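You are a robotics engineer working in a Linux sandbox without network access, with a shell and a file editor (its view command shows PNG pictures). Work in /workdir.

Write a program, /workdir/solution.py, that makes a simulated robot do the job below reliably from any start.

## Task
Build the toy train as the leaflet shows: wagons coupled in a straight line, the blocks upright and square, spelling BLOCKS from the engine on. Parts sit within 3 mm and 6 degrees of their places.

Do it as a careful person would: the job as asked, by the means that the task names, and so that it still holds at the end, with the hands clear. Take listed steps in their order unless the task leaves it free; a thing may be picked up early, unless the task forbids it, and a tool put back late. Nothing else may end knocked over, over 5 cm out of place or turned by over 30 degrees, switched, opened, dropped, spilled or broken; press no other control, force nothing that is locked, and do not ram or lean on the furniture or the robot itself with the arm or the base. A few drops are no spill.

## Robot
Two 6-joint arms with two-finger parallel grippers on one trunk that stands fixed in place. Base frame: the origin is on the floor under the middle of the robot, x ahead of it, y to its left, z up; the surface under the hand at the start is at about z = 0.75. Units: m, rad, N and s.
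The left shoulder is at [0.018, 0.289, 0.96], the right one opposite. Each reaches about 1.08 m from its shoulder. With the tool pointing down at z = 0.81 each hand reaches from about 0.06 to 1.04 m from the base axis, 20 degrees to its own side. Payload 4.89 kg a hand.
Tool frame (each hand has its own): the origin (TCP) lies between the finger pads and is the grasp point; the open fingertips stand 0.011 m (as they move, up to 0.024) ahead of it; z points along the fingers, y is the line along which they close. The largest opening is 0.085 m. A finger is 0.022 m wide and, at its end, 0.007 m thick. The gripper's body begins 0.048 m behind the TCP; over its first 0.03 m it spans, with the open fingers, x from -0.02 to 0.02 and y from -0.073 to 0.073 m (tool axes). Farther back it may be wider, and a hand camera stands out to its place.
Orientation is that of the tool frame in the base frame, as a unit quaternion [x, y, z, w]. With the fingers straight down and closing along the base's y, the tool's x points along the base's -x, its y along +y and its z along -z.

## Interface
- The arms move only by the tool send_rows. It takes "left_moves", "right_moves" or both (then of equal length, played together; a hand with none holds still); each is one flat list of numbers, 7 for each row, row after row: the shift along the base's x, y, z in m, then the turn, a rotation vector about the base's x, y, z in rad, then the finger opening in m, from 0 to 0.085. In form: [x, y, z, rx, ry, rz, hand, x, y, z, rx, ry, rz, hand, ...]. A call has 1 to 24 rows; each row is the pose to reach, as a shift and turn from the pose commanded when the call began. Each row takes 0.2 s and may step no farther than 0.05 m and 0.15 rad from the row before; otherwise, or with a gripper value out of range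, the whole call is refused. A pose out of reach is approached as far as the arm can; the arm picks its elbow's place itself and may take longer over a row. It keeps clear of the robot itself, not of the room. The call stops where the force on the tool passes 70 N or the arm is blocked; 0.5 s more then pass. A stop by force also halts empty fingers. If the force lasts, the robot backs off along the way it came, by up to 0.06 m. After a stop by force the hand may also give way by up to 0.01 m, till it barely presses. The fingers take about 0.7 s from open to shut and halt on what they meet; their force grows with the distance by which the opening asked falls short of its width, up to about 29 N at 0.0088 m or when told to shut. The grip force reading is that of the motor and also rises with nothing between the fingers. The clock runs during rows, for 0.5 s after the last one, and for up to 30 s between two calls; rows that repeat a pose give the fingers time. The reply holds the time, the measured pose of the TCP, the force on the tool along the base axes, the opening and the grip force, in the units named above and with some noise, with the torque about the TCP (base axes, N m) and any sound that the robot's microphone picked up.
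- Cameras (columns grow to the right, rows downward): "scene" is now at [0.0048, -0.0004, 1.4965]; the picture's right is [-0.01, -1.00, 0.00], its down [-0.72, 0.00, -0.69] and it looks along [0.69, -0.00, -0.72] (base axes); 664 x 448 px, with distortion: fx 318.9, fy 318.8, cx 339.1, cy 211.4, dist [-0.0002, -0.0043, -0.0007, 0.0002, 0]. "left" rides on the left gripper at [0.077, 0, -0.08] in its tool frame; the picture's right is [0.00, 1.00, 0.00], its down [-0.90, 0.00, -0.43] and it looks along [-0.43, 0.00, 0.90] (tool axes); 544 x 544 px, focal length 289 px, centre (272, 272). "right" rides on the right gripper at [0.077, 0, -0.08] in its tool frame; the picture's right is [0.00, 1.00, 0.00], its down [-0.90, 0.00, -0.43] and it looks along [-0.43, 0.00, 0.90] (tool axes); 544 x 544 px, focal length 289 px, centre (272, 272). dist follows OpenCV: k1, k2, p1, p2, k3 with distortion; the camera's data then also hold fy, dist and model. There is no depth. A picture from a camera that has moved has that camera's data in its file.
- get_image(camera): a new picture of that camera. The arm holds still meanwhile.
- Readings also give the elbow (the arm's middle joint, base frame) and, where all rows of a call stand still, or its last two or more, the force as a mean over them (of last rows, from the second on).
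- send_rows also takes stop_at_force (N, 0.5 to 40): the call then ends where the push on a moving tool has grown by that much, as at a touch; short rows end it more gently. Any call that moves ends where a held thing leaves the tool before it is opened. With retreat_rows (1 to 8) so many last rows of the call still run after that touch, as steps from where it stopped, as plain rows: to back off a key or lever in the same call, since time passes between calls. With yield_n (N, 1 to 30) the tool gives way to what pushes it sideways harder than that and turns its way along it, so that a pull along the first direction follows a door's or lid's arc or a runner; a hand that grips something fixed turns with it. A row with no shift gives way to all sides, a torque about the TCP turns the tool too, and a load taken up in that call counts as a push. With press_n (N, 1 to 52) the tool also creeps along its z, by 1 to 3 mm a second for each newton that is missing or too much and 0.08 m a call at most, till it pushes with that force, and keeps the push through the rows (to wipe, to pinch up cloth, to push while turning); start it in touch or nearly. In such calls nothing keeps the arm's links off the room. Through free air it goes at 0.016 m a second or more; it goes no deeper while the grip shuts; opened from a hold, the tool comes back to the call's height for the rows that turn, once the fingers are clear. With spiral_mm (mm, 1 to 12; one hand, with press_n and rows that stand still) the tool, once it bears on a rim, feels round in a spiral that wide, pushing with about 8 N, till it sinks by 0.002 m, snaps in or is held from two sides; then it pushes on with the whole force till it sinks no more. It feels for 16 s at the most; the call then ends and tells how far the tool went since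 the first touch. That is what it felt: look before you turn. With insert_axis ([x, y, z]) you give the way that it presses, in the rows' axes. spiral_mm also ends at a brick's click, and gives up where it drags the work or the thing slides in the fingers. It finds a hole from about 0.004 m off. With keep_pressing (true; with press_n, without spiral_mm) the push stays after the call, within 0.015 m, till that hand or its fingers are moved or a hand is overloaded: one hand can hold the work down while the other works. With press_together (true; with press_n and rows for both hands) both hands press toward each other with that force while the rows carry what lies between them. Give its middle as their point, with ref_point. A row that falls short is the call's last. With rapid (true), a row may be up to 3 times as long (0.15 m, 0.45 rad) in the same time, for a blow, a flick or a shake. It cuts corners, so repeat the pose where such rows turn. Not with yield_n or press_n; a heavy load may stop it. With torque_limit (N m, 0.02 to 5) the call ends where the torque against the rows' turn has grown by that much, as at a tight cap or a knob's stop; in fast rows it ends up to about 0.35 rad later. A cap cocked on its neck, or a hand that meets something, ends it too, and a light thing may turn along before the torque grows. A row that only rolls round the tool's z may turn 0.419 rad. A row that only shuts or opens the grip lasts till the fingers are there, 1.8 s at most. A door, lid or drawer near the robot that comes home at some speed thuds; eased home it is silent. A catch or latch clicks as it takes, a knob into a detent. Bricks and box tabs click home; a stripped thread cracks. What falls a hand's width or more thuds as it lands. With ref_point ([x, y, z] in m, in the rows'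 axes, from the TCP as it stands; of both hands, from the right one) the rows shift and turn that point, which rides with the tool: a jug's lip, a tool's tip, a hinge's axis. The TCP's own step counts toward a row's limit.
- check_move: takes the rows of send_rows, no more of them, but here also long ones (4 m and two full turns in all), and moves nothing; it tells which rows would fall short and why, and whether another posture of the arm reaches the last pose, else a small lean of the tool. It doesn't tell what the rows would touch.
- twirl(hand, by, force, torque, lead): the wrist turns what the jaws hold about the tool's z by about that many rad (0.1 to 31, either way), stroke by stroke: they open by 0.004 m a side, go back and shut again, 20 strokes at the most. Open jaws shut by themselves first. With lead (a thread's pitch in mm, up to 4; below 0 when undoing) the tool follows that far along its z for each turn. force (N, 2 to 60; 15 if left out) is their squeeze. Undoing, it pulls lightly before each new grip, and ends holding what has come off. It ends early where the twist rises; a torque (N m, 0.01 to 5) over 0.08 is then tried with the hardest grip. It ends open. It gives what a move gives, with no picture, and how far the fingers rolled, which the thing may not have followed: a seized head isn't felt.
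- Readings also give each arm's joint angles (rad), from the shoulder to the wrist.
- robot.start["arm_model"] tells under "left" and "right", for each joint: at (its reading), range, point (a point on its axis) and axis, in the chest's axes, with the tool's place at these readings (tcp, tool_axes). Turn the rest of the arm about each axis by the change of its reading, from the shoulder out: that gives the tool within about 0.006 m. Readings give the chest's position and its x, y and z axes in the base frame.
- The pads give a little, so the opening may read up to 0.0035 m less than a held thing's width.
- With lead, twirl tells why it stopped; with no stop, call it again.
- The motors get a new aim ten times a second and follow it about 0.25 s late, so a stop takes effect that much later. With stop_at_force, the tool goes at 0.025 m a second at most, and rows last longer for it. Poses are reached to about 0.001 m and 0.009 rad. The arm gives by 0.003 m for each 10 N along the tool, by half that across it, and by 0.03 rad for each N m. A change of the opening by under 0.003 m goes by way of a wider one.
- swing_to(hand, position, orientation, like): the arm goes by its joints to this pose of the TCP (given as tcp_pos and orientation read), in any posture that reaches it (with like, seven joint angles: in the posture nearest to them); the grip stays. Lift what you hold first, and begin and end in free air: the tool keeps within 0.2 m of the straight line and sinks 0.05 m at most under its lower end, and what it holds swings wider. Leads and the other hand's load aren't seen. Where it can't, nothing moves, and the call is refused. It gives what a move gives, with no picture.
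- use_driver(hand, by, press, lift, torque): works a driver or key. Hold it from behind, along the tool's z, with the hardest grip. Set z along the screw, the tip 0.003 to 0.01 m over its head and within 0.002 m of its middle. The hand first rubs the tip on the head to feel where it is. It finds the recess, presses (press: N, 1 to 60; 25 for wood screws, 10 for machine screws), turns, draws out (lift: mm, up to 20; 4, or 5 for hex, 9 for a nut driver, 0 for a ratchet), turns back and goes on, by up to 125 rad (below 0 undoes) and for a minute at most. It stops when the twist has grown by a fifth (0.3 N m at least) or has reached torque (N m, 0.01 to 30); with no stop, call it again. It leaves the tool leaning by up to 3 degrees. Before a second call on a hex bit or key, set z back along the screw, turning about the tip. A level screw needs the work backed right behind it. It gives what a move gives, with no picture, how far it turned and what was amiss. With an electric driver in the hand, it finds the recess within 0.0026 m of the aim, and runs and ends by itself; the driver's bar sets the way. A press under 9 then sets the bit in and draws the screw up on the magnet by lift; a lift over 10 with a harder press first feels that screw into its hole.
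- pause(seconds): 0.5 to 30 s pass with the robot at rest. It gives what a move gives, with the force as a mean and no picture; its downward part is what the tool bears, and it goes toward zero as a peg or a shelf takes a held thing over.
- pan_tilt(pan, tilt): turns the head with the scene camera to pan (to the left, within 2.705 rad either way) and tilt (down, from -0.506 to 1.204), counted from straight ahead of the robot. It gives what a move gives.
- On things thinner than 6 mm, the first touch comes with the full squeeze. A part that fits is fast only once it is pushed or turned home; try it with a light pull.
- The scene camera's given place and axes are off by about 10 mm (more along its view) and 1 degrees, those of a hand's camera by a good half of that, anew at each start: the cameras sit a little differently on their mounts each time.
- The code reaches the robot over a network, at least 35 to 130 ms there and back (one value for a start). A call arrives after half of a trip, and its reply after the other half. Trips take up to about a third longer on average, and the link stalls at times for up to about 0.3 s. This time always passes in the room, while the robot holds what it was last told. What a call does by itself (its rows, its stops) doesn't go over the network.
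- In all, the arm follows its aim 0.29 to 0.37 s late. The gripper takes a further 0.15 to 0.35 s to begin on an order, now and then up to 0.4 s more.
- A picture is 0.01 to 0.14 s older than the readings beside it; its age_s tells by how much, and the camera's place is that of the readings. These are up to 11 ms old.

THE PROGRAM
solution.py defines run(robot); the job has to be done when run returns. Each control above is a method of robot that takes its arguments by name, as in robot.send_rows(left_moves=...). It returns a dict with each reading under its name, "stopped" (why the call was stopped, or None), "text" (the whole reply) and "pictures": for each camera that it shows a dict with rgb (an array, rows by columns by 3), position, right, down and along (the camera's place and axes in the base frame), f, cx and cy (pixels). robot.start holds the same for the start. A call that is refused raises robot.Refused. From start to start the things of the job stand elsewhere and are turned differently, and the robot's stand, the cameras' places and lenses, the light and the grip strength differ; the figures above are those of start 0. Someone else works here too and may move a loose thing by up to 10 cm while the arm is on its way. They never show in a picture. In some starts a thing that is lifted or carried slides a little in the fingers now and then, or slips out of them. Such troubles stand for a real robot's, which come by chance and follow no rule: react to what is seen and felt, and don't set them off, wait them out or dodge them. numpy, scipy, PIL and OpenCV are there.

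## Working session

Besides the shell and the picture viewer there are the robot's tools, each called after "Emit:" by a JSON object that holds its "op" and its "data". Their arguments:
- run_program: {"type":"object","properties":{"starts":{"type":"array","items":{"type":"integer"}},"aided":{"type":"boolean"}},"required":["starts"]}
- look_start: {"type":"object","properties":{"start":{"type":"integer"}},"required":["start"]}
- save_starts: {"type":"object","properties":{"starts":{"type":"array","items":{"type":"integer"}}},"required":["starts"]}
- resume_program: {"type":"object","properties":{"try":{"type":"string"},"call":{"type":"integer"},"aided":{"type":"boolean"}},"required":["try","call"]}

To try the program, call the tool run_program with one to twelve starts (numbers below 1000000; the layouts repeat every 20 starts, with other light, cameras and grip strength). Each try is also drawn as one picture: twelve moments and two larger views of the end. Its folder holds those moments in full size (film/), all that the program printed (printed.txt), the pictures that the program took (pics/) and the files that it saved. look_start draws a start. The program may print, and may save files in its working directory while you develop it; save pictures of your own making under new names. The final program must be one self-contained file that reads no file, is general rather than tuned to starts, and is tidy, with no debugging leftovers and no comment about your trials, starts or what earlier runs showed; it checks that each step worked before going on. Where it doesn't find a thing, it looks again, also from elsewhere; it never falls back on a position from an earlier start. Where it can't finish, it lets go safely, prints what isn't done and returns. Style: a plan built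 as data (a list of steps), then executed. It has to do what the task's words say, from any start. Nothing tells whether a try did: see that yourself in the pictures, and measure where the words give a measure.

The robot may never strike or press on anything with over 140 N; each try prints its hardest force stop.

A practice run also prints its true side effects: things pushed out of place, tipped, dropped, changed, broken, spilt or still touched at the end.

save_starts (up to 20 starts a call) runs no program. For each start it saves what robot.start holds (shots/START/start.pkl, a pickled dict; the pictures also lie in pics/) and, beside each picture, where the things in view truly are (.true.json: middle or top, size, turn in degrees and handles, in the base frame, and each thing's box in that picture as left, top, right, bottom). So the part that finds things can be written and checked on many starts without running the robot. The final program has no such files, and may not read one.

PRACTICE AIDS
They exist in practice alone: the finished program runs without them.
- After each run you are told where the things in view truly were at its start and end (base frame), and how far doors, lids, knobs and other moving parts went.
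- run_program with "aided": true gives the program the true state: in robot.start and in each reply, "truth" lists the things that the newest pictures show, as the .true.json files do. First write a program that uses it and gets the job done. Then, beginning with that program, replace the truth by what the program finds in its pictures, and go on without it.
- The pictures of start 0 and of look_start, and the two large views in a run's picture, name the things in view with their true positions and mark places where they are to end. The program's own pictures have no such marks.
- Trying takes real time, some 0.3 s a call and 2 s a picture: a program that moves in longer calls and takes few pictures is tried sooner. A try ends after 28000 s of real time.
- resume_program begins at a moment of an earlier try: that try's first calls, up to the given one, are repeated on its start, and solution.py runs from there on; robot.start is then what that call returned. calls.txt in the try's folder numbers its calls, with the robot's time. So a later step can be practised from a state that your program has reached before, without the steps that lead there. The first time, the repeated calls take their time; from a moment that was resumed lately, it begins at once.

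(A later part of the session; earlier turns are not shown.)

```bash
cd /workdir; for s in 0 4 12 14; do echo "== $s"; grep -E "^PICK|RECOVER|release|cpu|False|None|find" runs/009_start$s/log.txt | tail -n +15 | awk '/^PICK/{printf "\n%s",$0; next} {printf " |%s",$0}' | sed -E 's/ +/ /g; s/at \[[^]]*\]//; s/<run_path>.Setback//' | cut -c1-260; echo; done
```

```text
== 0

PICK funnel left cost 2.1 STAGE [0.757 0.21 0.759] tilts 0 0  | release; left -1.0 err [ 0.8 0.4 -7.6 -0. -0.4 0. ]
PICK chassis left cost 2.0 arrives tilts 0 0  | release; left -0.3 err [ 0.4 1.8 -7.6 -0.2 0. 0.3]
PICK boiler left cost 1.1 arrives tilts 0 0  | release; left -0.2 err [ 0.5 1. -57.8 0.2 0.4 -0.2]
PICK cab left cost 0.1 arrives tilts 0 0  | release; left 0.3 err [ 0.4 -0.8 -62.8 -0.1 0. 0. ]
PICK funnel left cost 0.0 arrives tilts 0 0  | release; left -0.8 err [ -0.4 -1.3 -25.3 0. 0.2 0. ]
PICK dome left cost 0.3 arrives tilts 0 0  | release; left -1.4 err [ 0.3 0.6 -17.1 -0.4 -0.1 -0. ]
PICK roof left cost 0.3 arrives tilts 0 0  | release; left 0.4 err [ -0. -1.2 -17.7 -0. -0.2 0.1]
PICK wagon 1 left cost 8.9 arrives tilts 30 30  | track chassis None None [0. 0. 0. 0. 0. 0.] 1 | release; left 0.4 err [ 0.5 -0.2 -22.2 -0.4 -0. -0.4] | track chassis None None [0. 0. 0. 0. 0. 0.] 1
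PICK wagon 2 right cost 1.4 arrives tilts 0 0  | track wagon 1 None None [0. 0. 0. 0. 0. 0.] 1 | release; left 0.3 err [ -0.6 -0.2 -23.8 -0. 0.2 -0.1]
PICK block B right cost 0.8 arrives tilts 9 8  | release; left 0.3 err [ -0. -0.2 -37.4 -0.1 0. 0. ]
PICK block L right cost 0.1 arrives tilts 0 0  | release; left -0.1 err [ -0. -1.2 -36.1 0.8 -0. 0. ]
PICK block O right cost 0.9 arrives tilts 11 8  |RECOVER NoneType: None | find block O True (0.94, array([ 0.5353, -0.3791, 0.7679]), 94.0, array([0., 1., 0.]))
PICK block O right cost 20.7 arrives tilts 60 30  | release; left -0.2 err [ -0. 0.8 -34.6 0. -0.1 -0.1]
PICK block C left cost 2.4 arrives tilts 8 7  | release; left -0.5 err [ 0.4 -1.2 -35.1 0. 0.1 0. ]
PICK block K right cost 19.6 arrives tilts 45 45  | release; left 0.2 err [ 1. -0.3 -34.5 -0.3 0. -0.2]
PICK block K right cost 1.0 STAGE [ 0.787 -0.135 0.759] tilts 0 0  | release; left 0.1 err [ 0.7 0. -7. 0.7 -0. 0. ]
PICK block O right cost 1.0 STAGE [ 0.787 -0.03 0.759] tilts 0 0  | release; left 1.5 err [ 1.5 0.8 -6.1 -0.1 0.1 -0.2]
PICK block C right cost 2.4 STAGE [ 0.621 -0.315 0.759] tilts 0 0  | release; left -0.5 err [-0.7 -0.7 -7.5 -0.3 0.1 -0.2]
PICK wagon 2 right cost 0.0 arrives tilts 0 0  | release; left -0.4 err [ -0.2 0.7 -21.8 0.4 -0.3 -0. ]
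PICK block O right cost 0.0 arrives tilts 0 0  | release; left 0.7 err [ 0.1 0.3 -34.3 -0.1 0.3 0.2]
PICK block C right cost 0.2 arrives tilts 0 0  | release; left -0.6 err [ 0.5 0.4 -35.8 0. 0.2 -0. ]
PICK block K right cost 0.0 arrives tilts 0 0  | release; left -0.0 err [ 0.1 -1.1 -34.8 -0. 0.2 -0.4]
PICK block S right cost 0.3 arrives tilts 0 0  | release; left -0.5 err [ 1.1 -0.3 -36.6 0.1 -0.1 -0.2] |cpu 122.809900579

== 4

PICK boiler left cost 1.8 STAGE [0.502 0.211 0.759] tilts 0 0  | release; left 0.2 err [-0.6 0.3 -6.5 -0.3 -0.2 -0. ]
PICK chassis left cost 0.0 arrives tilts 0 0  | release; left 0.2 err [ 0.9 -0.1 -6. -0.2 -0.1 -0. ]
PICK boiler left cost 0.0 arrives tilts 0 0  | release; left 0.4 err [ -0.9 0.3 -58.2 -0.1 0.2 -0.2]
PICK cab left cost 0.4 arrives tilts 0 0  | release; left 0.1 err [ 0.1 -0.4 -63.5 -0.1 0.1 0.2]
PICK funnel left cost 0.8 arrives tilts 7 8  |RECOVER NoneType: None | find funnel True (0.87, array([0.6546, 0.2712, 0.7752]), 138.8, array([0., 0., 1.]))
PICK funnel left cost 0.1 arrives tilts 0 0  | release; left -1.2 err [ 0.7 0.5 -25. -0.3 0. -0. ]
PICK dome left cost 5.4 arrives tilts 15 15  | release; left -1.2 err [ 0.2 -0.5 -18. -0.1 0. -0. ]
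PICK roof left cost 0.8 arrives tilts 0 0  |RECOVER NoneType: None | find roof True (0.91, array([0.8019, 0.2382, 0.7672]), 17.9, array([0., 0., 1.]))
PICK roof left cost 0.8 arrives tilts 0 0  | release; left 0.6 err [ -0.2 -0.8 -17.7 -0.1 -0.1 0.1]
PICK wagon 2 left cost 4.0 STAGE [0.697 0.241 0.759] tilts 0 0  |RECOVER NoneType: None | track cab False 0.26 [0. 0. 0. 0. 0. 0.] 3 | find wagon 2 True (0.85, array([0.698 , 0.2433, 0.7791]), 90.6, array([ 0., -0., 1.])) | find cab False False | find cab Fals

== 12

PICK chassis right cost 0.5 arrives tilts 0 0  | release; left 0.9 err [ 0.6 -0.3 -6.8 0. 0.2 -0.2]
PICK boiler right cost 3.3 arrives tilts 8 7  | release; left -0.6 err [ 0.5 0.7 -58.9 -0.1 -0.1 0.2]
PICK cab left cost 3.9 arrives tilts 15 15  | release; left 0.0 err [ 0.1 -0.7 -62.9 -0.3 -0.1 0. ]
PICK funnel left cost 0.5 arrives tilts 7 7  | release; left -1.1 err [ -0.3 -0.9 -25.6 -0. 0.1 -0. ]
PICK dome left cost 0.1 arrives tilts 0 0  | release; left -2.0 err [ -0.7 -0.5 -17.1 0.5 0.2 0. ]
PICK roof left cost 12.1 arrives tilts 7 7  | release; left 0.5 err [ -0. 0.4 -14.6 0. 0.2 0.1]
PICK block O right cost 2.2 STAGE [ 0.787 -0.1 0.759] tilts 0 0  | release; left -0.4 err [-0.5 1. -8.5 -0.1 0.1 0. ]
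PICK block S right cost 1.8 STAGE [ 0.772 -0.31 0.759] tilts 0 0  | release; left 0.5 err [-0.1 1.1 -6.4 0.1 -0.3 0.5]
PICK wagon 1 right cost 2.2 arrives tilts 15 15  | track chassis None None [0. 0. 0. 0. 0. 0.] 1 | release; left -0.4 err [ -0.2 1.1 -22.1 -0.1 -0.5 0.1]
PICK wagon 2 right cost 0.2 arrives tilts 0 0  | track wagon 1 None None [0. 0. 0. 0. 0. 0.] 1 | release; left -0.0 err [ 0.1 0.9 -23.2 -0. 0.2 -0.3]
PICK block B right cost 0.4 arrives tilts 0 0  |RECOVER NoneType: None | track block B False 0.0 [0. 0. 0. 0. 0. 0.] 3 | find block B True (0.95, array([ 0.9111, -0.4404, 0.7772]), 18.2, array([-0., 0., 1.]))
PICK block B right cost 0.4 arrives tilts 0 0  | release; left 0.1 err [ 0.3 -1. -35.4 0.5 0.2 -0.3]
PICK block L right cost 0.3 arrives tilts 0 0  | release; left 0.4 err [ -0.4 0.5 -33.8 0.1 0.3 -0.6]
PICK block O right cost 0.1 arrives tilts 0 0  | release; left -0.5 err [ 0.1 -0.7 -35.4 0.2 0.3 0.3]
PICK block C right cost 10.2 arrives tilts 30 30  | release; left 0.3 err [ 0.1 1. -34.1 0.1 -0.3 -0.1]
PICK block K right cost 1.6 arrives tilts 15 8  | release; left 0.1 err [ 0.2 -0.5 -35.8 -0. 0.3 0.2]
PICK block S right cost 0.1 arrives tilts 0 0  | release; left -0.4 err [ -0.4 1.1 -33.4 0. 0.5 -0.1] |cpu 103.328442498

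== 14

PICK wagon 1 right cost 1.4 STAGE [0.676 0.035 0.759] tilts 0 0  | release; left 0.8 err [-1.1 -2.2 -7.7 -0.1 0.2 -0.2]
PICK chassis left cost 1.7 arrives tilts 0 0  | release; left 0.8 err [-0.9 -1.8 -6.3 -0.3 0.1 0. ]
PICK boiler left cost 0.9 arrives tilts 8 8  | release; left -0.2 err [ -0.6 -0.5 -58.7 -0.1 0.2 -0.1]
PICK cab left cost 0.2 arrives tilts 0 0  | release; left 0.3 err [ -0.3 0.9 -63.8 0. 0.3 0. ]
PICK funnel left cost 4.8 arrives tilts 15 15  | release; left -0.7 err [ -0.1 -0. -25.6 0. -0.1 0. ]
PICK dome left cost 8.3 arrives tilts 15 15  | release; left -1.7 err [ 0.7 -1. -17.3 -0. -0.1 0. ]
PICK roof left cost 0.3 arrives tilts 0 0  | release; left 0.3 err [ 1.2 -0.9 -19. 0.3 -0.1 0.4]
PICK wagon 1 left cost 0.0 arrives tilts 0 0  | track chassis None None [0. 0. 0. 0. 0. 0.] 1 | release; left 1.4 err [ -0.2 0.7 -24.1 -0. 0. 0.3]
PICK block L right cost 1.6 STAGE [ 0.63 -0.25 0.759] tilts 0 0  | release; left 0.1 err [-1.1 -0.2 -6.8 -0.1 0. -0.5]
PICK block B right cost 2.0 STAGE [ 0.675 -0.025 0.759] tilts 0 0  | release; left 0.5 err [-1.2 0.5 -7.4 0.1 0.2 0.2]
PICK wagon 2 right cost 1.4 arrives tilts 0 0  | release; left -0.0 err [ 0.5 -0. -23.1 -0.3 -0.1 -0.1]
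PICK block B right cost 0.1 arrives tilts 0 0  | release; left 0.2 err [ 0.5 0.2 -34. -1. 0.1 -0.2]
PICK block B right cost 1.6 STAGE [0.676 0.05 0.759] tilts 0 0  | release; left 0.2 err [ 0.2 -0.6 -8.5 0.2 -0.2 -0. ]
PICK wagon 1 right cost 0.0 arrives tilts 0 0  | release; left 0.6 err [ -0.3 0.4 -23.2 -0.3 0.4 -0.1]
PICK block B right cost 0.1 arrives tilts 0 0  | release; left 0.1 err [ 0.2 -0.2 -34.9 -0.4 -0.1 -0.4]
PICK wagon 2 right cost 0.1 arrives tilts 0 0  | release; left -0.1 err [ -0.4 -0.5 -22.3 -0. 0.1 -0.1]
PICK block L right cost 0.2 arrives tilts 0 0  | release; left 0.4 err [ 0. 0.2 -36. -0.4 0.1 0.2]
PICK block O right cost 0.2 arrives tilts 0 0  | release; left 0.1 err [ -0.3 -0.4 -36.4 -0. -0.1 -0.5]
PICK block C left cost 2.6 arrives tilts 0 0  | release; left 0.1 err [ -0.9 0.7 -35.8 -0.3 -0.3 0.3]
PICK block K right cost 1.2 arrives tilts 0 0  | release; left -0.3 err [ -0.5 -0.1 -34.8 0.1 -0.2 0.4]
PICK block S right cost 0.1 arrives tilts 0 0  | release; left -0.4 err [ -1. 0.4 -34.7 0.5 0.3 0.2] |cpu 120.55527019099999
```

View /workdir/runs/009_start0/film.png

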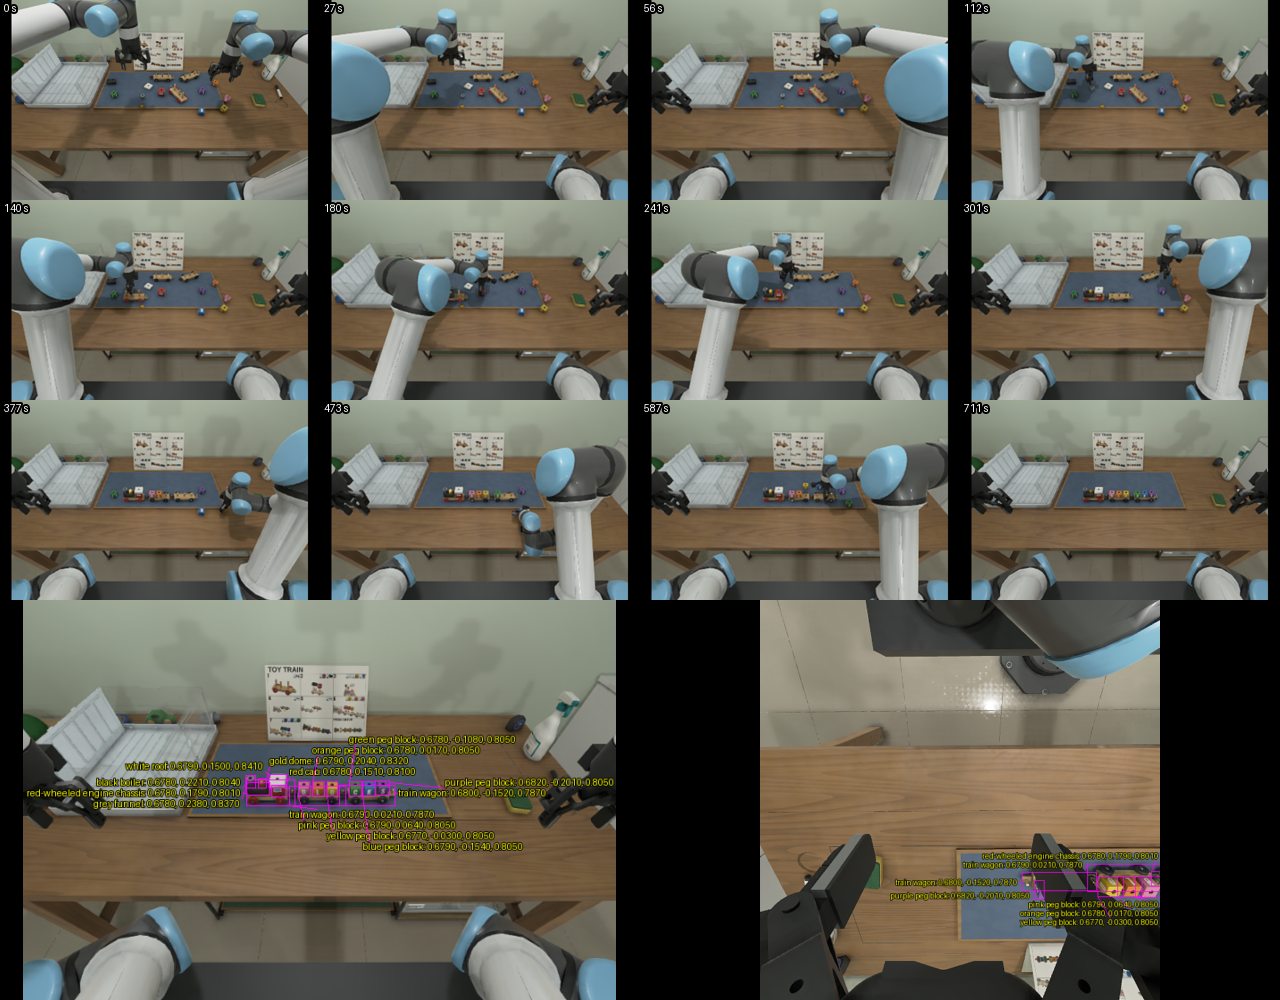

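```bash
cd /workdir && wc -l src/*.py && cat src/a_geometry.py src/b_vision.py
```

```text
  261 src/a_geometry.py
  462 src/b_vision.py
  137 src/c_arm.py
  209 src/d_scene.py
  257 src/e_planner.py
  367 src/f_builder.py
 1693 total
"""Build the toy train of the leaflet on the work board.

The hand cameras are calibrated on the board, the parts are found by fitting their shapes to
the pictures, and then the steps of PLAN are carried out and checked one by one.
Poses are 4 x 4 matrices in the base frame and in metres; shapes are written in millimetres.
"""
import itertools
from collections import Counter
from dataclasses import dataclass
from functools import lru_cache

import cv2
import numpy as np
from scipy.linalg import block_diag
from scipy.spatial import ConvexHull
from scipy.spatial.transform import Rotation

MM = 1e-3
DEG = np.pi / 180
UP = np.array([0.0, 0.0, 1.0])


# ---------------------------------------------------------------- poses

def turn(rotvec):
    return cv2.Rodrigues(np.asarray(rotvec, float))[0]


def rotvec_of(R):
    return Rotation.from_matrix(R).as_rotvec()


def pose(p=(0, 0, 0), R=np.eye(3)):
    T = np.eye(4)
    T[:3, :3], T[:3, 3] = R, p
    return T


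def level(x, y, z, yaw=0.0):
    return pose((x, y, z), turn((0, 0, yaw)))


def inverse(T):
    return np.linalg.inv(T)


def apply(T, points):
    return np.asarray(points) @ T[:3, :3].T + T[:3, 3]


def shifted(T, shift):
    return pose(T[:3, 3] + shift, T[:3, :3])


def turned_about(T, point, R):
    return pose(point + R @ (T[:3, 3] - point), R @ T[:3, :3])


def unit(v):
    return v / np.maximum(np.linalg.norm(v, axis=-1, keepdims=True), 1e-12)


def angle_between(a, b):
    return float(np.arccos(np.clip(np.dot(a, b), -1, 1)))


def swing(a, b):
    """The shortest rotation vector that takes direction a to direction b."""
    return unit(np.cross(a, b)) * angle_between(a, b)


def yaw_of(T):
    return float(np.arctan2(T[1, 0], T[0, 0]))


def wrapped(angle, period=2 * np.pi):
    return (angle + period / 2) % period - period / 2


def grid(*axes):
    return np.stack(np.meshgrid(*axes, indexing="ij"), -1).reshape(-1, len(axes))


# ---------------------------------------------------------------- shapes

SIGNS = grid(*[(-1.0, 1.0)] * 3)
OCTANT = unit(np.array([(a, b, 4.0 - a - b) for a in range(5) for b in range(5 - a)]))


class Solid:
    """A convex piece of one paint: fine vertices for outlines, a few planes for rays and gaps."""

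    def __init__(self, fine, coarse, paint):
        self.vertices, self.paint = fine * MM, paint
        self.planes = np.unique(ConvexHull(coarse * MM).equations.round(6), axis=0)
        self.centre = (self.vertices.min(0) + self.vertices.max(0)) / 2
        self.radius = np.linalg.norm(coarse * MM - self.centre, axis=1).max()

    def distance(self, points):
        return (points @ self.planes[:, :3].T + self.planes[:, 3]).max(1)


def box(centre, size, rounding, paint):
    half = np.array(size) / 2
    fine = (SIGNS[:, None] * (half - rounding + rounding * OCTANT)).reshape(-1, 3)
    coarse = SIGNS * (half - 0.1 * rounding)
    if rounding > 3:
        coarse = (SIGNS[:, None] * (half - 0.6 * rounding * (1 - np.eye(3)))).reshape(-1, 3)
    return Solid(fine + centre, coarse + centre, paint)


def rod(centre, profile, paint, axis=2):
    """A body of revolution from its (radius, height) profile."""
    def rings(count):
        a = np.arange(count) * 2 * np.pi / count
        points = np.vstack([np.c_[r * np.cos(a), r * np.sin(a), 0 * a + h] for r, h in profile])
        return np.roll(points, axis - 2, axis=1) + centre
    return Solid(rings(32), rings(12), paint)


def hole(x, z, side=1):
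    return rod((x, 0, z), [(5.4, -0.5 * side), (5.4, 0.05 * side)], "hole")


def bore(x, height):
    return [hole(x, height), hole(x, 0, -1)]


def peg(x, foot, top, radius=5.0):
    return rod((x, 0, 0), [(radius, foot), (radius, top - 2), (radius - 1.6, top)], "wood")


def running_gear(paint):
    tyre = [(15.2, -4.5), (17, -2.7), (17, 2.7), (15.2, 4.5)]
    wheels = [rod((x, y, 17), tyre, paint, axis=1) for x in (-46, 46) for y in (-30, 30)]
    return [box((0, 0, 20), (140, 50, 16), 2, "wood"), *wheels,
            box((81, 0, 15), (26, 18, 6), 0.5, "wood"), peg(85, 18, 36, 4.0)]


LYING = turn((np.pi / 2, 0, 0))
ON_END = turn((0, np.pi / 2, 0))
INVERTED = turn((np.pi, 0, 0))


@dataclass(eq=False)
class Shape:
    """A kind of part. Its origin is the middle of its underside; x points to the train's tail."""
    solids: list
    size: tuple                 # of the body that the fingers take, mm
    middle: float               # height of that body's middle, mm
    reach_in: float             # how far the fingertips go past the middle, mm
    symmetry: int               # equal turns about z; 0 for a round part
    rests: tuple = ()           # the ways it can lie, other than upright
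    two_sided: bool = False     # top and bottom are alike
    marking: str = ""           # key of MARKINGS for the picture on its four sides

    def __post_init__(self):
        self.vertices = np.vstack([s.vertices for s in self.solids])
        self.centre = np.array([0, 0, self.middle * MM])
        self.radius = np.linalg.norm(self.vertices - self.centre, axis=1).max()
        self.height = self.vertices[:, 2].max()
        self.is_vehicle = self.symmetry == 1
        samples = grid(*[np.linspace(a, b, int((b - a) / 0.006) + 2)
                         for a, b in zip(self.vertices.min(0), self.vertices.max(0))])
        depth = np.min([s.distance(samples) for s in self.solids], axis=0)
        self.skin = samples[np.abs(depth + 0.002) < 0.0035]

    def twins(self, T):
        """The poses in which the part looks and serves the same as in T."""
        count = self.symmetry or 12
        spins = [T @ level(0, 0, 0, 2 * np.pi * k / count) for k in range(count)]
        flipped = turned_about(np.eye(4), self.centre, INVERTED)
        return spins + [P @ flipped for P in spins if self.two_sided]

    def nearest_twin(self, T, model):
        if self.symmetry == 0:
            spin = T[:3, :3].T @ model[:3, :3]
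            return T @ level(0, 0, 0, np.arctan2(spin[1, 0] - spin[0, 1], spin[0, 0] + spin[1, 1]))
        return max(self.twins(T), key=lambda P: np.sum(P[:3, :3] * model[:3, :3]))


def block(paint, letter):
    return Shape([box((0, 0, 18), (36, 36, 36), 2, paint), *bore(0, 36)], (36, 36, 36), 18, 8, 4,
                 two_sided=letter == "O", marking=letter)


WAGON = Shape([*running_gear("black"), peg(-47, 28, 56), peg(0, 28, 56), peg(47, 28, 56),
               rod((-88, 0, 0), [(12, 20), (12, 28)], "black"),
               box((-74, 0, 24), (8, 14, 8), 0.3, "black")], (140, 50, 16), 20, 9, 1)
SHAPES = {
    "chassis": Shape([*running_gear("red"), peg(-48, 28, 80), peg(-14, 28, 73), peg(40, 28, 84)],
                     (140, 50, 16), 20, 7, 1),
    "wagon 1": WAGON,
    "wagon 2": WAGON,
    "block B": block("pink", "B"),
    "block L": block("orange", "L"),
    "block O": block("yellow", "O"),
    "block C": block("green", "C"),
    "block K": block("blue", "K"),
    "block S": block("purple", "S"),
    "cab": Shape([box((0, 0, 23), (42, 42, 46), 2.3, "red"), *bore(0, 46)], (42, 42, 46), 23, 9, 4,
                 (LYING,), marking="window"),
    "boiler": Shape([box((0, 0, 17), (69.6, 38, 34), 6, "black"), *bore(-17, 34), *bore(17, 34)],
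                    (70, 38, 34), 17, 7, 2, (LYING, ON_END), two_sided=True),
    "roof": Shape([box((0, 0, 8), (52, 52, 16), 4, "white"), *bore(0, 16)], (52, 52, 16), 8, 5, 4,
                  (LYING,), two_sided=True),
    "funnel": Shape([rod((0, 0, 0), [(11, 0), (11, 26)], "grey"),
                     rod((0, 0, 0), [(11, 24.8), (14, 30), (14, 32)], "grey"), *bore(0, 32)],
                    (28, 28, 32), 16, 7, 0, (turn((84 * DEG, 0, 0)), INVERTED)),
    "dome": Shape([rod((0, 0, 0), [(11.5, 0), (12, 0.5), (12, 13.6), (11.4, 16.7), (9.6, 19.4),
                                   (7, 21.2), (3.9, 21.8)], "yellow"), hole(0, 0, -1)],
                  (24, 24, 22), 11, 8, 0, (LYING, INVERTED)),
}
BOARD = Shape([box((0, 0, -0.2), (376, 856, 0.4), 0.01, "board")], (400, 880, 9), 0, 0, 2)
BOARD_HALF = np.array(BOARD.size[:2]) * MM / 2
BOARD_THICKNESS = BOARD.size[2] * MM
PIN = np.array([85, 0, 36]) * MM
RING = np.array([-88, 0, 20]) * MM


# ---------------------------------------------------------------- the hand

CAMERA = pose((0.077, 0, -0.08), turn((0, -25.5 * DEG, 0)) @ turn(np.pi / 2 * UP))
MAX_OPENING = 0.085


def fingertip(opening):
    """How far the fingertips stand ahead of the TCP."""
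    return np.sqrt(0.0572 ** 2 - (opening / 2 - 0.0049) ** 2) - 0.0321


def bar(a, b, thickness, width):
    """A finger link between two (y, z) joints of the tool frame."""
    rim = np.array([(np.cos(t), np.sin(t)) for t in np.arange(8) * np.pi / 4]) * thickness / 2
    side = np.vstack([np.add(a, rim), np.add(b, rim)])
    points = np.vstack([np.c_[np.full(len(side), x), side] for x in (-width / 2, width / 2)])
    return Solid(points, points, "hand")


@lru_cache(maxsize=None)
def gripper(opening_mm):
    """The solids of the hand in the tool frame, and points spread over their faces."""
    half, tip = opening_mm / 2, fingertip(opening_mm * MM) / MM
    lean = np.arcsin((half - 4.9) / 57.2) + 60 * DEG
    solids = [box((0, 0, -62), (40, 30, 26), 0.1, "hand"),
              rod((0, 0, 0), [(38, -150), (38, -84), (24, -64)], "hand"),
              box((-43, 0, -103), (26, 36, 42), 0.1, "hand")]
    for s in (-1, 1):
        inner, outer = (s * (half + 7.8), tip - 44.8), (s * (half + 25.7), tip - 51.3)
        knuckle = (s * (30.6 + 32.1 * np.sin(lean)), -83.4 + 32.1 * np.cos(lean))
        solids += [box((0, s * (half + 3.7), tip - 19), (22, 7.4, 38), 0.1, "hand"),
                   bar((s * (half + 8), tip - 11), (s * (half + 9), tip - 42), 10, 15),
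                   bar(inner, outer, 13, 17), bar((s * 12.7, -76.9), inner, 13, 39),
                   bar(knuckle, outer, 13, 28), bar((s * 30.6, -83.4), knuckle, 16, 28)]
    points = []
    for solid in solids + [box((80, 0, -94), (44, 36, 44), 0.1, "hand")]:
        low, high = solid.vertices.min(0), solid.vertices.max(0)
        step = 0.0055 if high[2] > 0 else 0.01
        samples = grid(*[np.linspace(a, b, int((b - a) / step) + 2) for a, b in zip(low, high)])
        points.append(samples[np.abs(solid.distance(samples) + 0.001) < 0.002])
    return solids, np.vstack(points)


# ---------------------------------------------------------------- pictures

# Colours relative to the board's, as (log R/G, log B/G, log brightness):
# share of the picture, mean, then the covariance's Cholesky factor row by row.
COLOURS = [
    ("board", 0.6, (0.005, -0.020, -0.34), (0.029, -0.003, 0.028, -0.039, 0.024, 0.149)),
    ("board", 5.4, (0.000, 0.001, -0.05), (0.021, -0.003, 0.025, -0.002, 0.009, 0.118)),
    ("table", 0.8, (0.343, -0.419, -0.05), (0.022, -0.008, 0.034, 0.028, 0.037, 0.147)),
    ("table", 4.2, (0.329, -0.366, 0.14), (0.026, -0.020, 0.036, -0.029, 0.022, 0.114)),
    ("wood", 0.8, (0.311, -0.467, -0.11), (0.033, -0.037, 0.047, -0.048, 0.007, 0.183)),
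    ("wood", 2.2, (0.280, -0.437, 0.29), (0.036, -0.018, 0.034, -0.043, 0.020, 0.120)),
    ("neutral", 1.0, (0.127, -0.172, 0.54), (0.022, -0.006, 0.030, -0.011, 0.022, 0.189)),
    ("neutral", 2.0, (0.113, -0.140, -0.47), (0.037, -0.032, 0.039, 0.064, -0.103, 0.362)),
    ("red", 1.0, (0.869, -0.234, -0.23), (0.090, -0.018, 0.049, -0.074, -0.074, 0.248)),
    ("pink", 1.0, (0.498, -0.004, 0.23), (0.058, 0.003, 0.039, -0.025, -0.073, 0.239)),
    ("orange", 1.0, (0.554, -0.671, -0.09), (0.058, -0.067, 0.080, -0.138, -0.115, 0.222)),
    ("yellow", 1.0, (0.265, -0.920, 0.12), (0.043, -0.088, 0.103, -0.122, 0.018, 0.179)),
    ("green", 1.0, (-0.326, -0.537, -0.14), (0.065, 0.032, 0.045, 0.129, -0.105, 0.202)),
    ("blue", 1.0, (-0.296, 0.185, -0.09), (0.072, -0.027, 0.033, 0.037, 0.029, 0.263)),
    ("purple", 1.0, (0.347, 0.289, 0.01), (0.035, 0.030, 0.038, 0.010, -0.037, 0.246)),
    ("yellow", 1.0, (0.324, -1.004, -0.28), (0.036, -0.074, 0.098, 0.067, -0.022, 0.292)),
]
# What stands on the four sides of a part: height of its middle, width and height in mm,
# and its rows from the top as bit patterns.
MARKINGS = {
    "B": (18, 12.5, 25, "FC FE FF E7 E7 EF FE FE FF E7 E7 E7 E7 FE FE 00"),
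    "L": (18, 12.5, 25, "70 70 70 70 70 70 70 70 70 70 70 70 70 7E 7E 3C"),
    "O": (18, 12.5, 25, "7E FF E7 E7 E7 E7 E7 E7 E7 E7 E7 E7 E7 E7 FF 7E"),
    "C": (18, 12.5, 25, "3C 7E 7F FF E7 E7 E6 E0 E0 E7 E7 E7 E7 7E 7E 00"),
    "K": (18, 12.5, 25, "EF EF EE FE FE FE FC FC FC FE FE EE EE EE E7 E7"),
    "S": (18, 12.5, 25, "3C 7E FE EE EE F0 78 7C 1E 0E EF E7 EE 7E 7E 18"),
    "window": (30.6, 26.5, 19, "FF FF FF FF FF FF"),
}
SEEN = 0.45         # a fit that scores this much is taken for the part
SURE = 0.7          # and with this much no better one is looked for


def colour_features(image, reference):
    logs = np.log(image + 10) - np.log(reference + 10).astype(np.float32)
    return np.stack([logs[..., 0] - logs[..., 1], logs[..., 2] - logs[..., 1], logs.mean(-1)], -1)


def paint_evidence(features):
    """For each paint, how likely each pixel shows it (0 to 255)."""
    likely = {}
    for paint, share, mean, factor in COLOURS:
        root = np.zeros((3, 3), np.float32)
        root[np.tril_indices(3)] = factor
        whitened = (features - np.float32(mean)) @ np.linalg.inv(root).T
        spread = np.einsum("...i,...i", whitened, whitened)
        density = share / root.diagonal().prod() * (1 + spread / 7) ** -5
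        likely[paint] = likely.get(paint, 0) + density
    total = sum(likely.values()) + 1e-20
    neutral, light = likely.pop("neutral"), features[..., 2]
    likely["white"] = neutral * np.clip(light / 0.3, 0, 1)
    likely["black"] = neutral * np.clip((0.3 - light) / 0.4, 0, 1)
    likely["grey"] = neutral * np.clip(np.minimum(light + 1.4, 0.9 - light) / 0.4, 0, 1)
    return {paint: (255 * value / total).astype(np.uint8) for paint, value in likely.items()}


def sample(image, uv):
    """Image values at pixel places of any array shape."""
    flat = np.clip(uv.reshape(-1, 2), -9, 9999).astype(np.float32)
    count = len(flat)
    flat = np.pad(flat, ((0, 1024 - count % 1024), (0, 0))).reshape(-1, 1024, 2)
    values = cv2.remap(image, flat, None, cv2.INTER_LINEAR, borderMode=cv2.BORDER_REPLICATE)
    return values.reshape(-1, *image.shape[2:])[:count].reshape(uv.shape[:-1] + image.shape[2:])


class View:
    """One picture with its camera; for a hand's camera also the hand that shows in it."""

    def __init__(self, picture, hand=None, opening=MAX_OPENING, mount=np.eye(4)):
        self.hand = hand
        self.image = picture["rgb"].astype(np.float32)
        self.focal = picture["f"]
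        self.centre = np.array([picture["cx"], picture["cy"]]) - 0.5
        u, _, v = np.linalg.svd(np.c_[picture["right"], picture["down"], picture["along"]])
        self.given = pose(picture["position"], u @ v)
< truncated lines 351-434 >
...ull(uv.astype(np.float32), returnPoints=False)[:, 0]
    a, b = hull, np.roll(hull, -1)
    sides = uv[b] - uv[a]
    lengths = np.linalg.norm(sides, axis=1) + 1e-9
    ends = np.cumsum(lengths)
    count = int(np.clip(ends[-1] / spacing, 10, 200))
    along = (np.arange(count) + 0.5) * ends[-1] / count
    k = np.searchsorted(ends, along)
    t = 1 - (ends[k] - along) / lengths[k]
    t = (t * depth[a[k]] / (t * depth[a[k]] + (1 - t) * depth[b[k]]))[:, None]
    points = solid.vertices[a[k]] * (1 - t) + solid.vertices[b[k]] * t
    return points, np.c_[sides[k, 1], -sides[k, 0]] / lengths[k, None]


def board_outline(view, T):
    """Like silhouette, for the edge of the board's blue field, which may pass behind the camera."""
    corners = np.array([(1, 1, 0), (-1, 1, 0), (-1, -1, 0), (1, -1, 0)]) * BOARD.vertices.max(0)
    sides = np.roll(corners, -1, axis=0) - corners
    points = np.vstack([c + np.linspace(0.02, 0.98, 70)[:, None] * s for c, s in zip(corners, sides)])
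    ahead = points + np.repeat(unit(sides), 70, axis=0) * MM
    step = unit(view.project(apply(T, ahead)) - view.project(apply(T, points)))
    front = view.local(apply(T, points))[:, 2] > 0.05
    return points[front], np.c_[-step[:, 1], step[:, 0]][front]


def contour(view, shape, T, others):
    """The edges of a part that should show: points (own frame), picture normals and paints."""
    if shape is BOARD:
        pieces = [board_outline(view, T)]
    else:
        pieces = [silhouette(view, solid, T, 3) for solid in shape.solids]
    owner = np.concatenate([np.full(len(p), i) for i, (p, _) in enumerate(pieces)])
    points, normals = (np.vstack(x) for x in zip(*pieces))
    world = apply(T, points)
    uv = view.project(world)
    solids = placed(shape, T) + others
    paints = np.array([solid.paint for solid, _ in solids] + [""])
    inner, _ = cast(view.eye, view.rays(uv - 1.5 * normals), solids)
    outer, depth = cast(view.eye, view.rays(uv + 2.5 * normals), solids)
    behind = depth > view.local(world)[:, 2] - MM
    rim = (paints[owner] == "hole") & (outer >= 0) & (outer < len(shape.solids))
    keep = (inner == owner) & (paints[outer] != paints[owner]) & (behind | rim)
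    keep &= sample(view.clear, uv + normals) > 0
    return points[keep], normals[keep], paints[owner[keep]]


def find_edges(view, uv, normals, paints, reach):
    """How far along each normal the picture's edge lies (pixels), and how far to trust it."""
    t = np.arange(-reach - 3, reach + 3.01, 0.5)
    lines = uv[:, None] + t[:, None] * normals[:, None]
    across = np.c_[-normals[:, 1], normals[:, 0]][:, None]
    colours = sum(sample(view.image, lines + k * across) for k in (-1, 0, 1)) / 3
    inside = -np.log(colours.mean(2) + 10) * 2
    for paint in set(paints) - {"hole"}:
        inside[paints == paint] = view.evidence(paint, lines[paints == paint])
    inside = cv2.blur(inside, (5, 1))
    drop = np.clip(inside[:, :-8] - inside[:, 8:], 0, 1)[:, 1:-1]
    change = (colours[:, 2:] - colours[:, :-2])[:, 4:-4]
    strength = np.linalg.norm(change - 0.4 * change.mean(2, keepdims=True), axis=2)
    t = t[5:-5]
    merit = np.sqrt(strength) * (0.1 + drop) * np.exp(-0.5 * (t / (reach + 1)) ** 2)
    peak = (strength[:, 1:-1] >= strength[:, :-2]) & (strength[:, 1:-1] >= strength[:, 2:])
    k, row = 1 + np.argmax(merit[:, 1:-1] * peak, axis=1), np.arange(len(uv))
    a, b, c = strength[row, k - 1], strength[row, k], strength[row, k + 1]
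    offset = t[k] + np.clip(0.25 * (a - c) / np.minimum(a - 2 * b + c, -1e-6), -0.5, 0.5)
    return offset, peak[row, k - 1] * np.minimum(b / 8, 1) * np.minimum(0.25 + 2 * drop[row, k], 1)


def edge_terms(view, shape, T, others, reach):
    """Edge errors and weights, with their slopes for a twist of the part and of the camera."""
    points, normals, paints = contour(view, shape, T, others)
    if len(points) < 4:
        return np.zeros(0), np.zeros(0), np.zeros((0, 6)), np.zeros((0, 6))
    world = apply(T, points)
    local = view.local(world)
    error, trust = find_edges(view, view.project(world), normals, paints, reach)
    weight = trust / (1 + (error / (0.55 * reach)) ** 2) ** 2
    slope = np.c_[normals, -(normals * local[:, :2]).sum(1) / local[:, 2]] * view.focal / local[:, 2:]
    in_base = slope @ view.pose[:3, :3].T
    of_part = np.c_[in_base * MM, np.cross(world - apply(T, shape.centre), in_base) * DEG]
    of_camera = -np.c_[slope * MM, np.cross(local, slope) * DEG]
    return error, weight, of_part, of_camera


def twisted(shape, T, twist):
    """The pose after a shift (mm) and a turn about the part's middle (degrees), in base axes."""
    T = turned_about(T, apply(T, shape.centre), turn(twist[3:] * DEG))
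    return shifted(T, twist[:3] * MM)


def twist_between(shape, A, B):
    return np.r_[(apply(B, shape.centre) - apply(A, shape.centre)) / MM,
                 rotvec_of(B[:3, :3] @ A[:3, :3].T) / DEG]


def stiffness(spreads, axes=np.eye(3)):
    """The prior of a pose from its six spreads (mm, degrees) along the given axes."""
    both = np.kron(np.eye(2), axes)
    return both @ np.diag(1 / np.square(spreads, dtype=float)) @ both.T


LOOSE = stiffness((20, 20, 10, 8, 8, 30))
STANDING = stiffness((20, 20, 0.03, 0.02, 0.02, 30))
LEANING = stiffness((10, 10, 1, 1.5, 1.5, 10))
STILL = stiffness((0.5, 0.5, 0.03, 0.02, 0.02, 0.7))


def fit(shape, T, views, others, prior, reaches=(6, 5, 3, 2, 1.5, 1.5), anchor=None):
    """Move a pose until the shape's edges lie on those of the pictures."""
    anchor = T if anchor is None else anchor
    for reach in reaches:
        normal, pull = prior.copy(), prior @ twist_between(shape, T, anchor)
        for view in views:
            error, weight, slopes, _ = edge_terms(view, shape, T, others, reach)
            normal += slopes.T @ (slopes * weight[:, None])
            pull += slopes.T @ (weight * error)
        T = twisted(shape, T, np.linalg.solve(normal, pull))
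    return T


def judge(shape, T, views, others):
    """How well a pose explains the pictures (0 to 1); None if hardly any of the part is in view."""
    on_edge, painted = [], []
    solids = placed(shape, T) + others
    for view in views:
        points, normals, paints = contour(view, shape, T, others)
        if len(points) < 12:
            continue
        world = apply(T, points)
        error, trust = find_edges(view, view.project(world), normals, paints, 3)
        slack = 0.7 + 0.25 * MM * view.focal / view.local(world)[:, 2]
        on_edge += list(np.minimum(2 * trust, 1) * np.exp(-0.5 * (error / slack) ** 2))
        uv = view.project(apply(T, shape.skin))
        uv = uv[sample(view.clear, uv) > 0]
        first, _ = cast(view.eye, view.rays(uv), solids)
        for index, solid in enumerate(shape.solids):
            if solid.paint != "hole" and np.any(first == index):
                painted += list(view.evidence(solid.paint, uv[first == index]))
    if len(on_edge) < 25 or not painted:
        return None
    return float(np.mean(on_edge) * min(1.0, np.mean(painted) / 0.65))


def best_twist(shape, T, views, others, twists):
    """Of many small changes of a pose, the one whose outline best encloses the part's paint."""
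    middle = apply(T, shape.centre)
    spins = Rotation.from_rotvec(twists[:, 3:] * DEG).as_matrix().transpose(0, 2, 1)
    score = -1e-4 * np.linalg.norm(twists, axis=1)
    for view in views:
        points, normals, paints = contour(view, shape, T, others)
        keep = np.flatnonzero(paints != "hole")
        keep = keep[::len(keep) // 80 + 1]
        uv = view.project((apply(T, points[keep]) - middle) @ spins + (middle + twists[:, :3] * MM)[:, None])
        for paint in set(paints[keep]):
            at, out = uv[:, paints[keep] == paint], 3 * normals[keep][paints[keep] == paint]
            score += (view.evidence(paint, at - out) - view.evidence(paint, at + out)).sum(1) / len(keep)
    return twisted(shape, T, twists[np.argmax(score)])


def marking_match(shape, T, views, others):
    """How well the holes and the letters or windows of a cube-like part agree with a pose."""
    height, width, tall, rows = MARKINGS[shape.marking]
    picture = np.pad(np.float32(np.unpackbits(np.uint8(list(bytes.fromhex(rows)))[:, None], axis=1)), 1)
    half = np.array(shape.size) / 2
    a, b = grid(*[np.linspace(-0.78, 0.78, 25)] * 2).T
    at = np.c_[a * half[1] / width + 0.5, 0.5 - (half[2] * (1 + b) - height) / tall]
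    sign = sample(picture, at * (np.array(picture.shape[::-1]) - 2) + 0.5)
    opening = -1.0 * (np.hypot(a, b) * half[0] < 5.4)
    faces = [(turn((0, 0, k * np.pi / 2)), np.c_[0 * a + 1, a, b], sign) for k in range(4)]
    faces += [(R, np.c_[a, b, 0 * a + 1], opening) for R in (np.eye(3), INVERTED)]
    total = weights = 1e-9
    for view, (R, points, pattern) in itertools.product(views, faces):
        world = apply(T, (points * half) @ R.T * MM + shape.centre)
        sight = view.eye - world.mean(0)
        facing = unit(world.mean(0) - apply(T, shape.centre)) @ unit(sight)
        if facing < 0.25:
            continue
        uv = view.project(world)
        shown = (sample(view.clear, uv) > 0) & (cast(view.eye, view.rays(uv), others)[1]
                                                > view.local(world)[:, 2])
        if shown.mean() > 0.7:
            value = np.log(sample(view.image, uv[shown]).min(1) + 20)
            value, expected = value - value.mean(), pattern[shown] - pattern[shown].mean()
            weight = facing / (sight @ sight)
            total += weight * unit(value) @ unit(expected)
            weights += weight
    return total / weights


def which_way_up(shape, T, views, others):
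    """Turn a fitted cube so that its markings agree with the pictures."""
    turns = [np.eye(3), INVERTED, LYING, LYING.T, ON_END, ON_END.T]
    poses = [T @ turned_about(np.eye(4), shape.centre, R) for R in turns]
    return max(poses, key=lambda P: marking_match(shape, P, views, others) + 0.01 * P[2, 2])


# ---------------------------------------------------------------- searching

class Overhead:
    """Several pictures merged into maps from above, each sharp at one height."""
    CELL = 2.5 * MM

    def __init__(self, views, frame, low, high):
        self.views, self.frame, self.low = views, frame, np.array(low)
        axes = [np.arange(a, b, self.CELL) for a, b in zip(low, high)]
        self.size = tuple(len(a) for a in axes)
        self.cells = grid(*axes, [0.0])
        self.levels = {}

    def evidence(self, paint, height):
        if height not in self.levels:
            places = [v.project(apply(self.frame, self.cells + height * UP)) for v in self.views]
            self.levels[height] = [(np.float32(uv), sample(v.clear, uv))
                                   for v, uv in zip(self.views, places)]
        total = count = 0
        for view, (uv, shown) in zip(self.views, self.levels[height]):
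            total, count = total + shown * view.evidence(paint, uv), count + shown
        return np.float32(total / (count + 0.3)).reshape(self.size)

    def place(self, index):
        return np.r_[self.low + np.array(np.unravel_index(index, self.size)) * self.CELL, 0]


def resting(shape, R):
    """The pose of a shape that lies on the plane z = 0, turned by R, its middle over the origin."""
    middle = R @ shape.centre
    return pose((-middle[0], -middle[1], -(shape.vertices @ R[2]).min()), R)


def footprints(shape, T):
    """Correlation kernels of a resting shape seen from above, one for each of its paints."""
    cells = int(shape.radius / Overhead.CELL) + 5
    line = np.arange(-cells, cells + 1) * Overhead.CELL
    solids = [(solid, T) for solid in shape.solids if solid.paint != "hole"]
    first, _ = cast(50 * UP, grid(line, line, [-50.0]), solids)
    seen = np.array([solid.paint for solid, _ in solids] + [""])[first].reshape(len(line), -1)
    kernels = {}
    for paint in set(seen.ravel()) - {""}:
        inside = np.float32(seen == paint)
        halo = cv2.dilate(inside, cv2.getStructuringElement(cv2.MORPH_ELLIPSE, (9, 9))) - inside
        kernels[paint] = inside / inside.sum() - 0.7 * halo / halo.sum()
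    return kernels


def guesses(shape, overhead, taken, floor=0.0):
    """Likely poses of a shape that rests at the given height, the likeliest first."""
    found = []
    for R in (np.eye(3), *shape.rests):
        upright = abs(R[2, 2]) > 0.9
        span = (360 / shape.symmetry if shape.symmetry else 1) if upright else 360
        if not upright and shape.symmetry > 1:
            span = 180
        rest = resting(shape, R)
        top = min(0.75 * apply(rest, shape.vertices)[:, 2].max(), 0.026)
        height = round((floor + top) / 0.012) * 0.012
        maps = {}
        for yaw in np.arange(0, span, 10 if shape.is_vehicle else 22.5) * DEG:
            T = level(0, 0, floor, yaw) @ rest
            kernels = footprints(shape, T)
            for paint in kernels.keys() - maps.keys():
                maps[paint] = overhead.evidence(paint, height) ** 2 * ~taken
            score = np.mean([cv2.filter2D(maps[p], -1, k) for p, k in kernels.items()], axis=0)
            score[taken] = -1
            for _ in range(2 if span > 1 else 5):
                best = int(np.argmax(score))
                found.append((score.flat[best] + 0.05 * (R[2, 2] > 0.9),
                              overhead.frame @ shifted(T, overhead.place(best))))
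                cv2.circle(score, [int(i) for i in np.unravel_index(best, score.shape)[::-1]], 14, -1, -1)
    return [T for score, T in sorted(found, key=lambda item: -item[0]) if score > 0.08]


def nearest_views(views, point, count):
    """The closest pictures that show a point."""
    shown = [v for v in views if sample(v.clear, v.project(point + 0.015 * SIGNS)).mean() > 0.7]
    return sorted(shown, key=lambda v: np.linalg.norm(v.eye - point))[:count]


def locate_board(views, height):
    """A first pose of the board: a bluish field of its size with wood all round it."""
    cell = 0.006
    xs, ys = np.arange(0, 1.4, cell), np.arange(-1, 1, cell)
    points = grid(xs, ys, [height])
    blue = np.zeros(len(points))
    for view in views:
        uv = view.project(points)
        logs = np.log(sample(view.image, uv) + 10)
        blue += np.clip((logs[:, 2] - logs[:, 0] + 0.1) / 0.25, -1, 1) * sample(view.clear, uv)
    blue = np.float32(np.clip(blue, -1, 1)).reshape(len(xs), -1)
    line, best = np.arange(-90, 91) * cell, (-1, None)
    for yaw in np.arange(-30, 31, 1.5) * DEG:
        local = np.abs(grid(line, line, [0]) @ turn((0, 0, yaw)))[:, :2] - BOARD.vertices.max(0)[:2]
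        outside = local.max(1).reshape(len(line), -1)
        field, frame = outside < 0, (outside > 0) & (outside < 0.03)
        score = cv2.filter2D(blue, -1, field / field.sum() - frame / frame.sum())
        i, j = np.unravel_index(np.argmax(score), score.shape)
        if score[i, j] > best[0]:
            best = (score[i, j], level(xs[i], ys[j], height, yaw))
    return best[1] if best[0] > 0.7 else None
```

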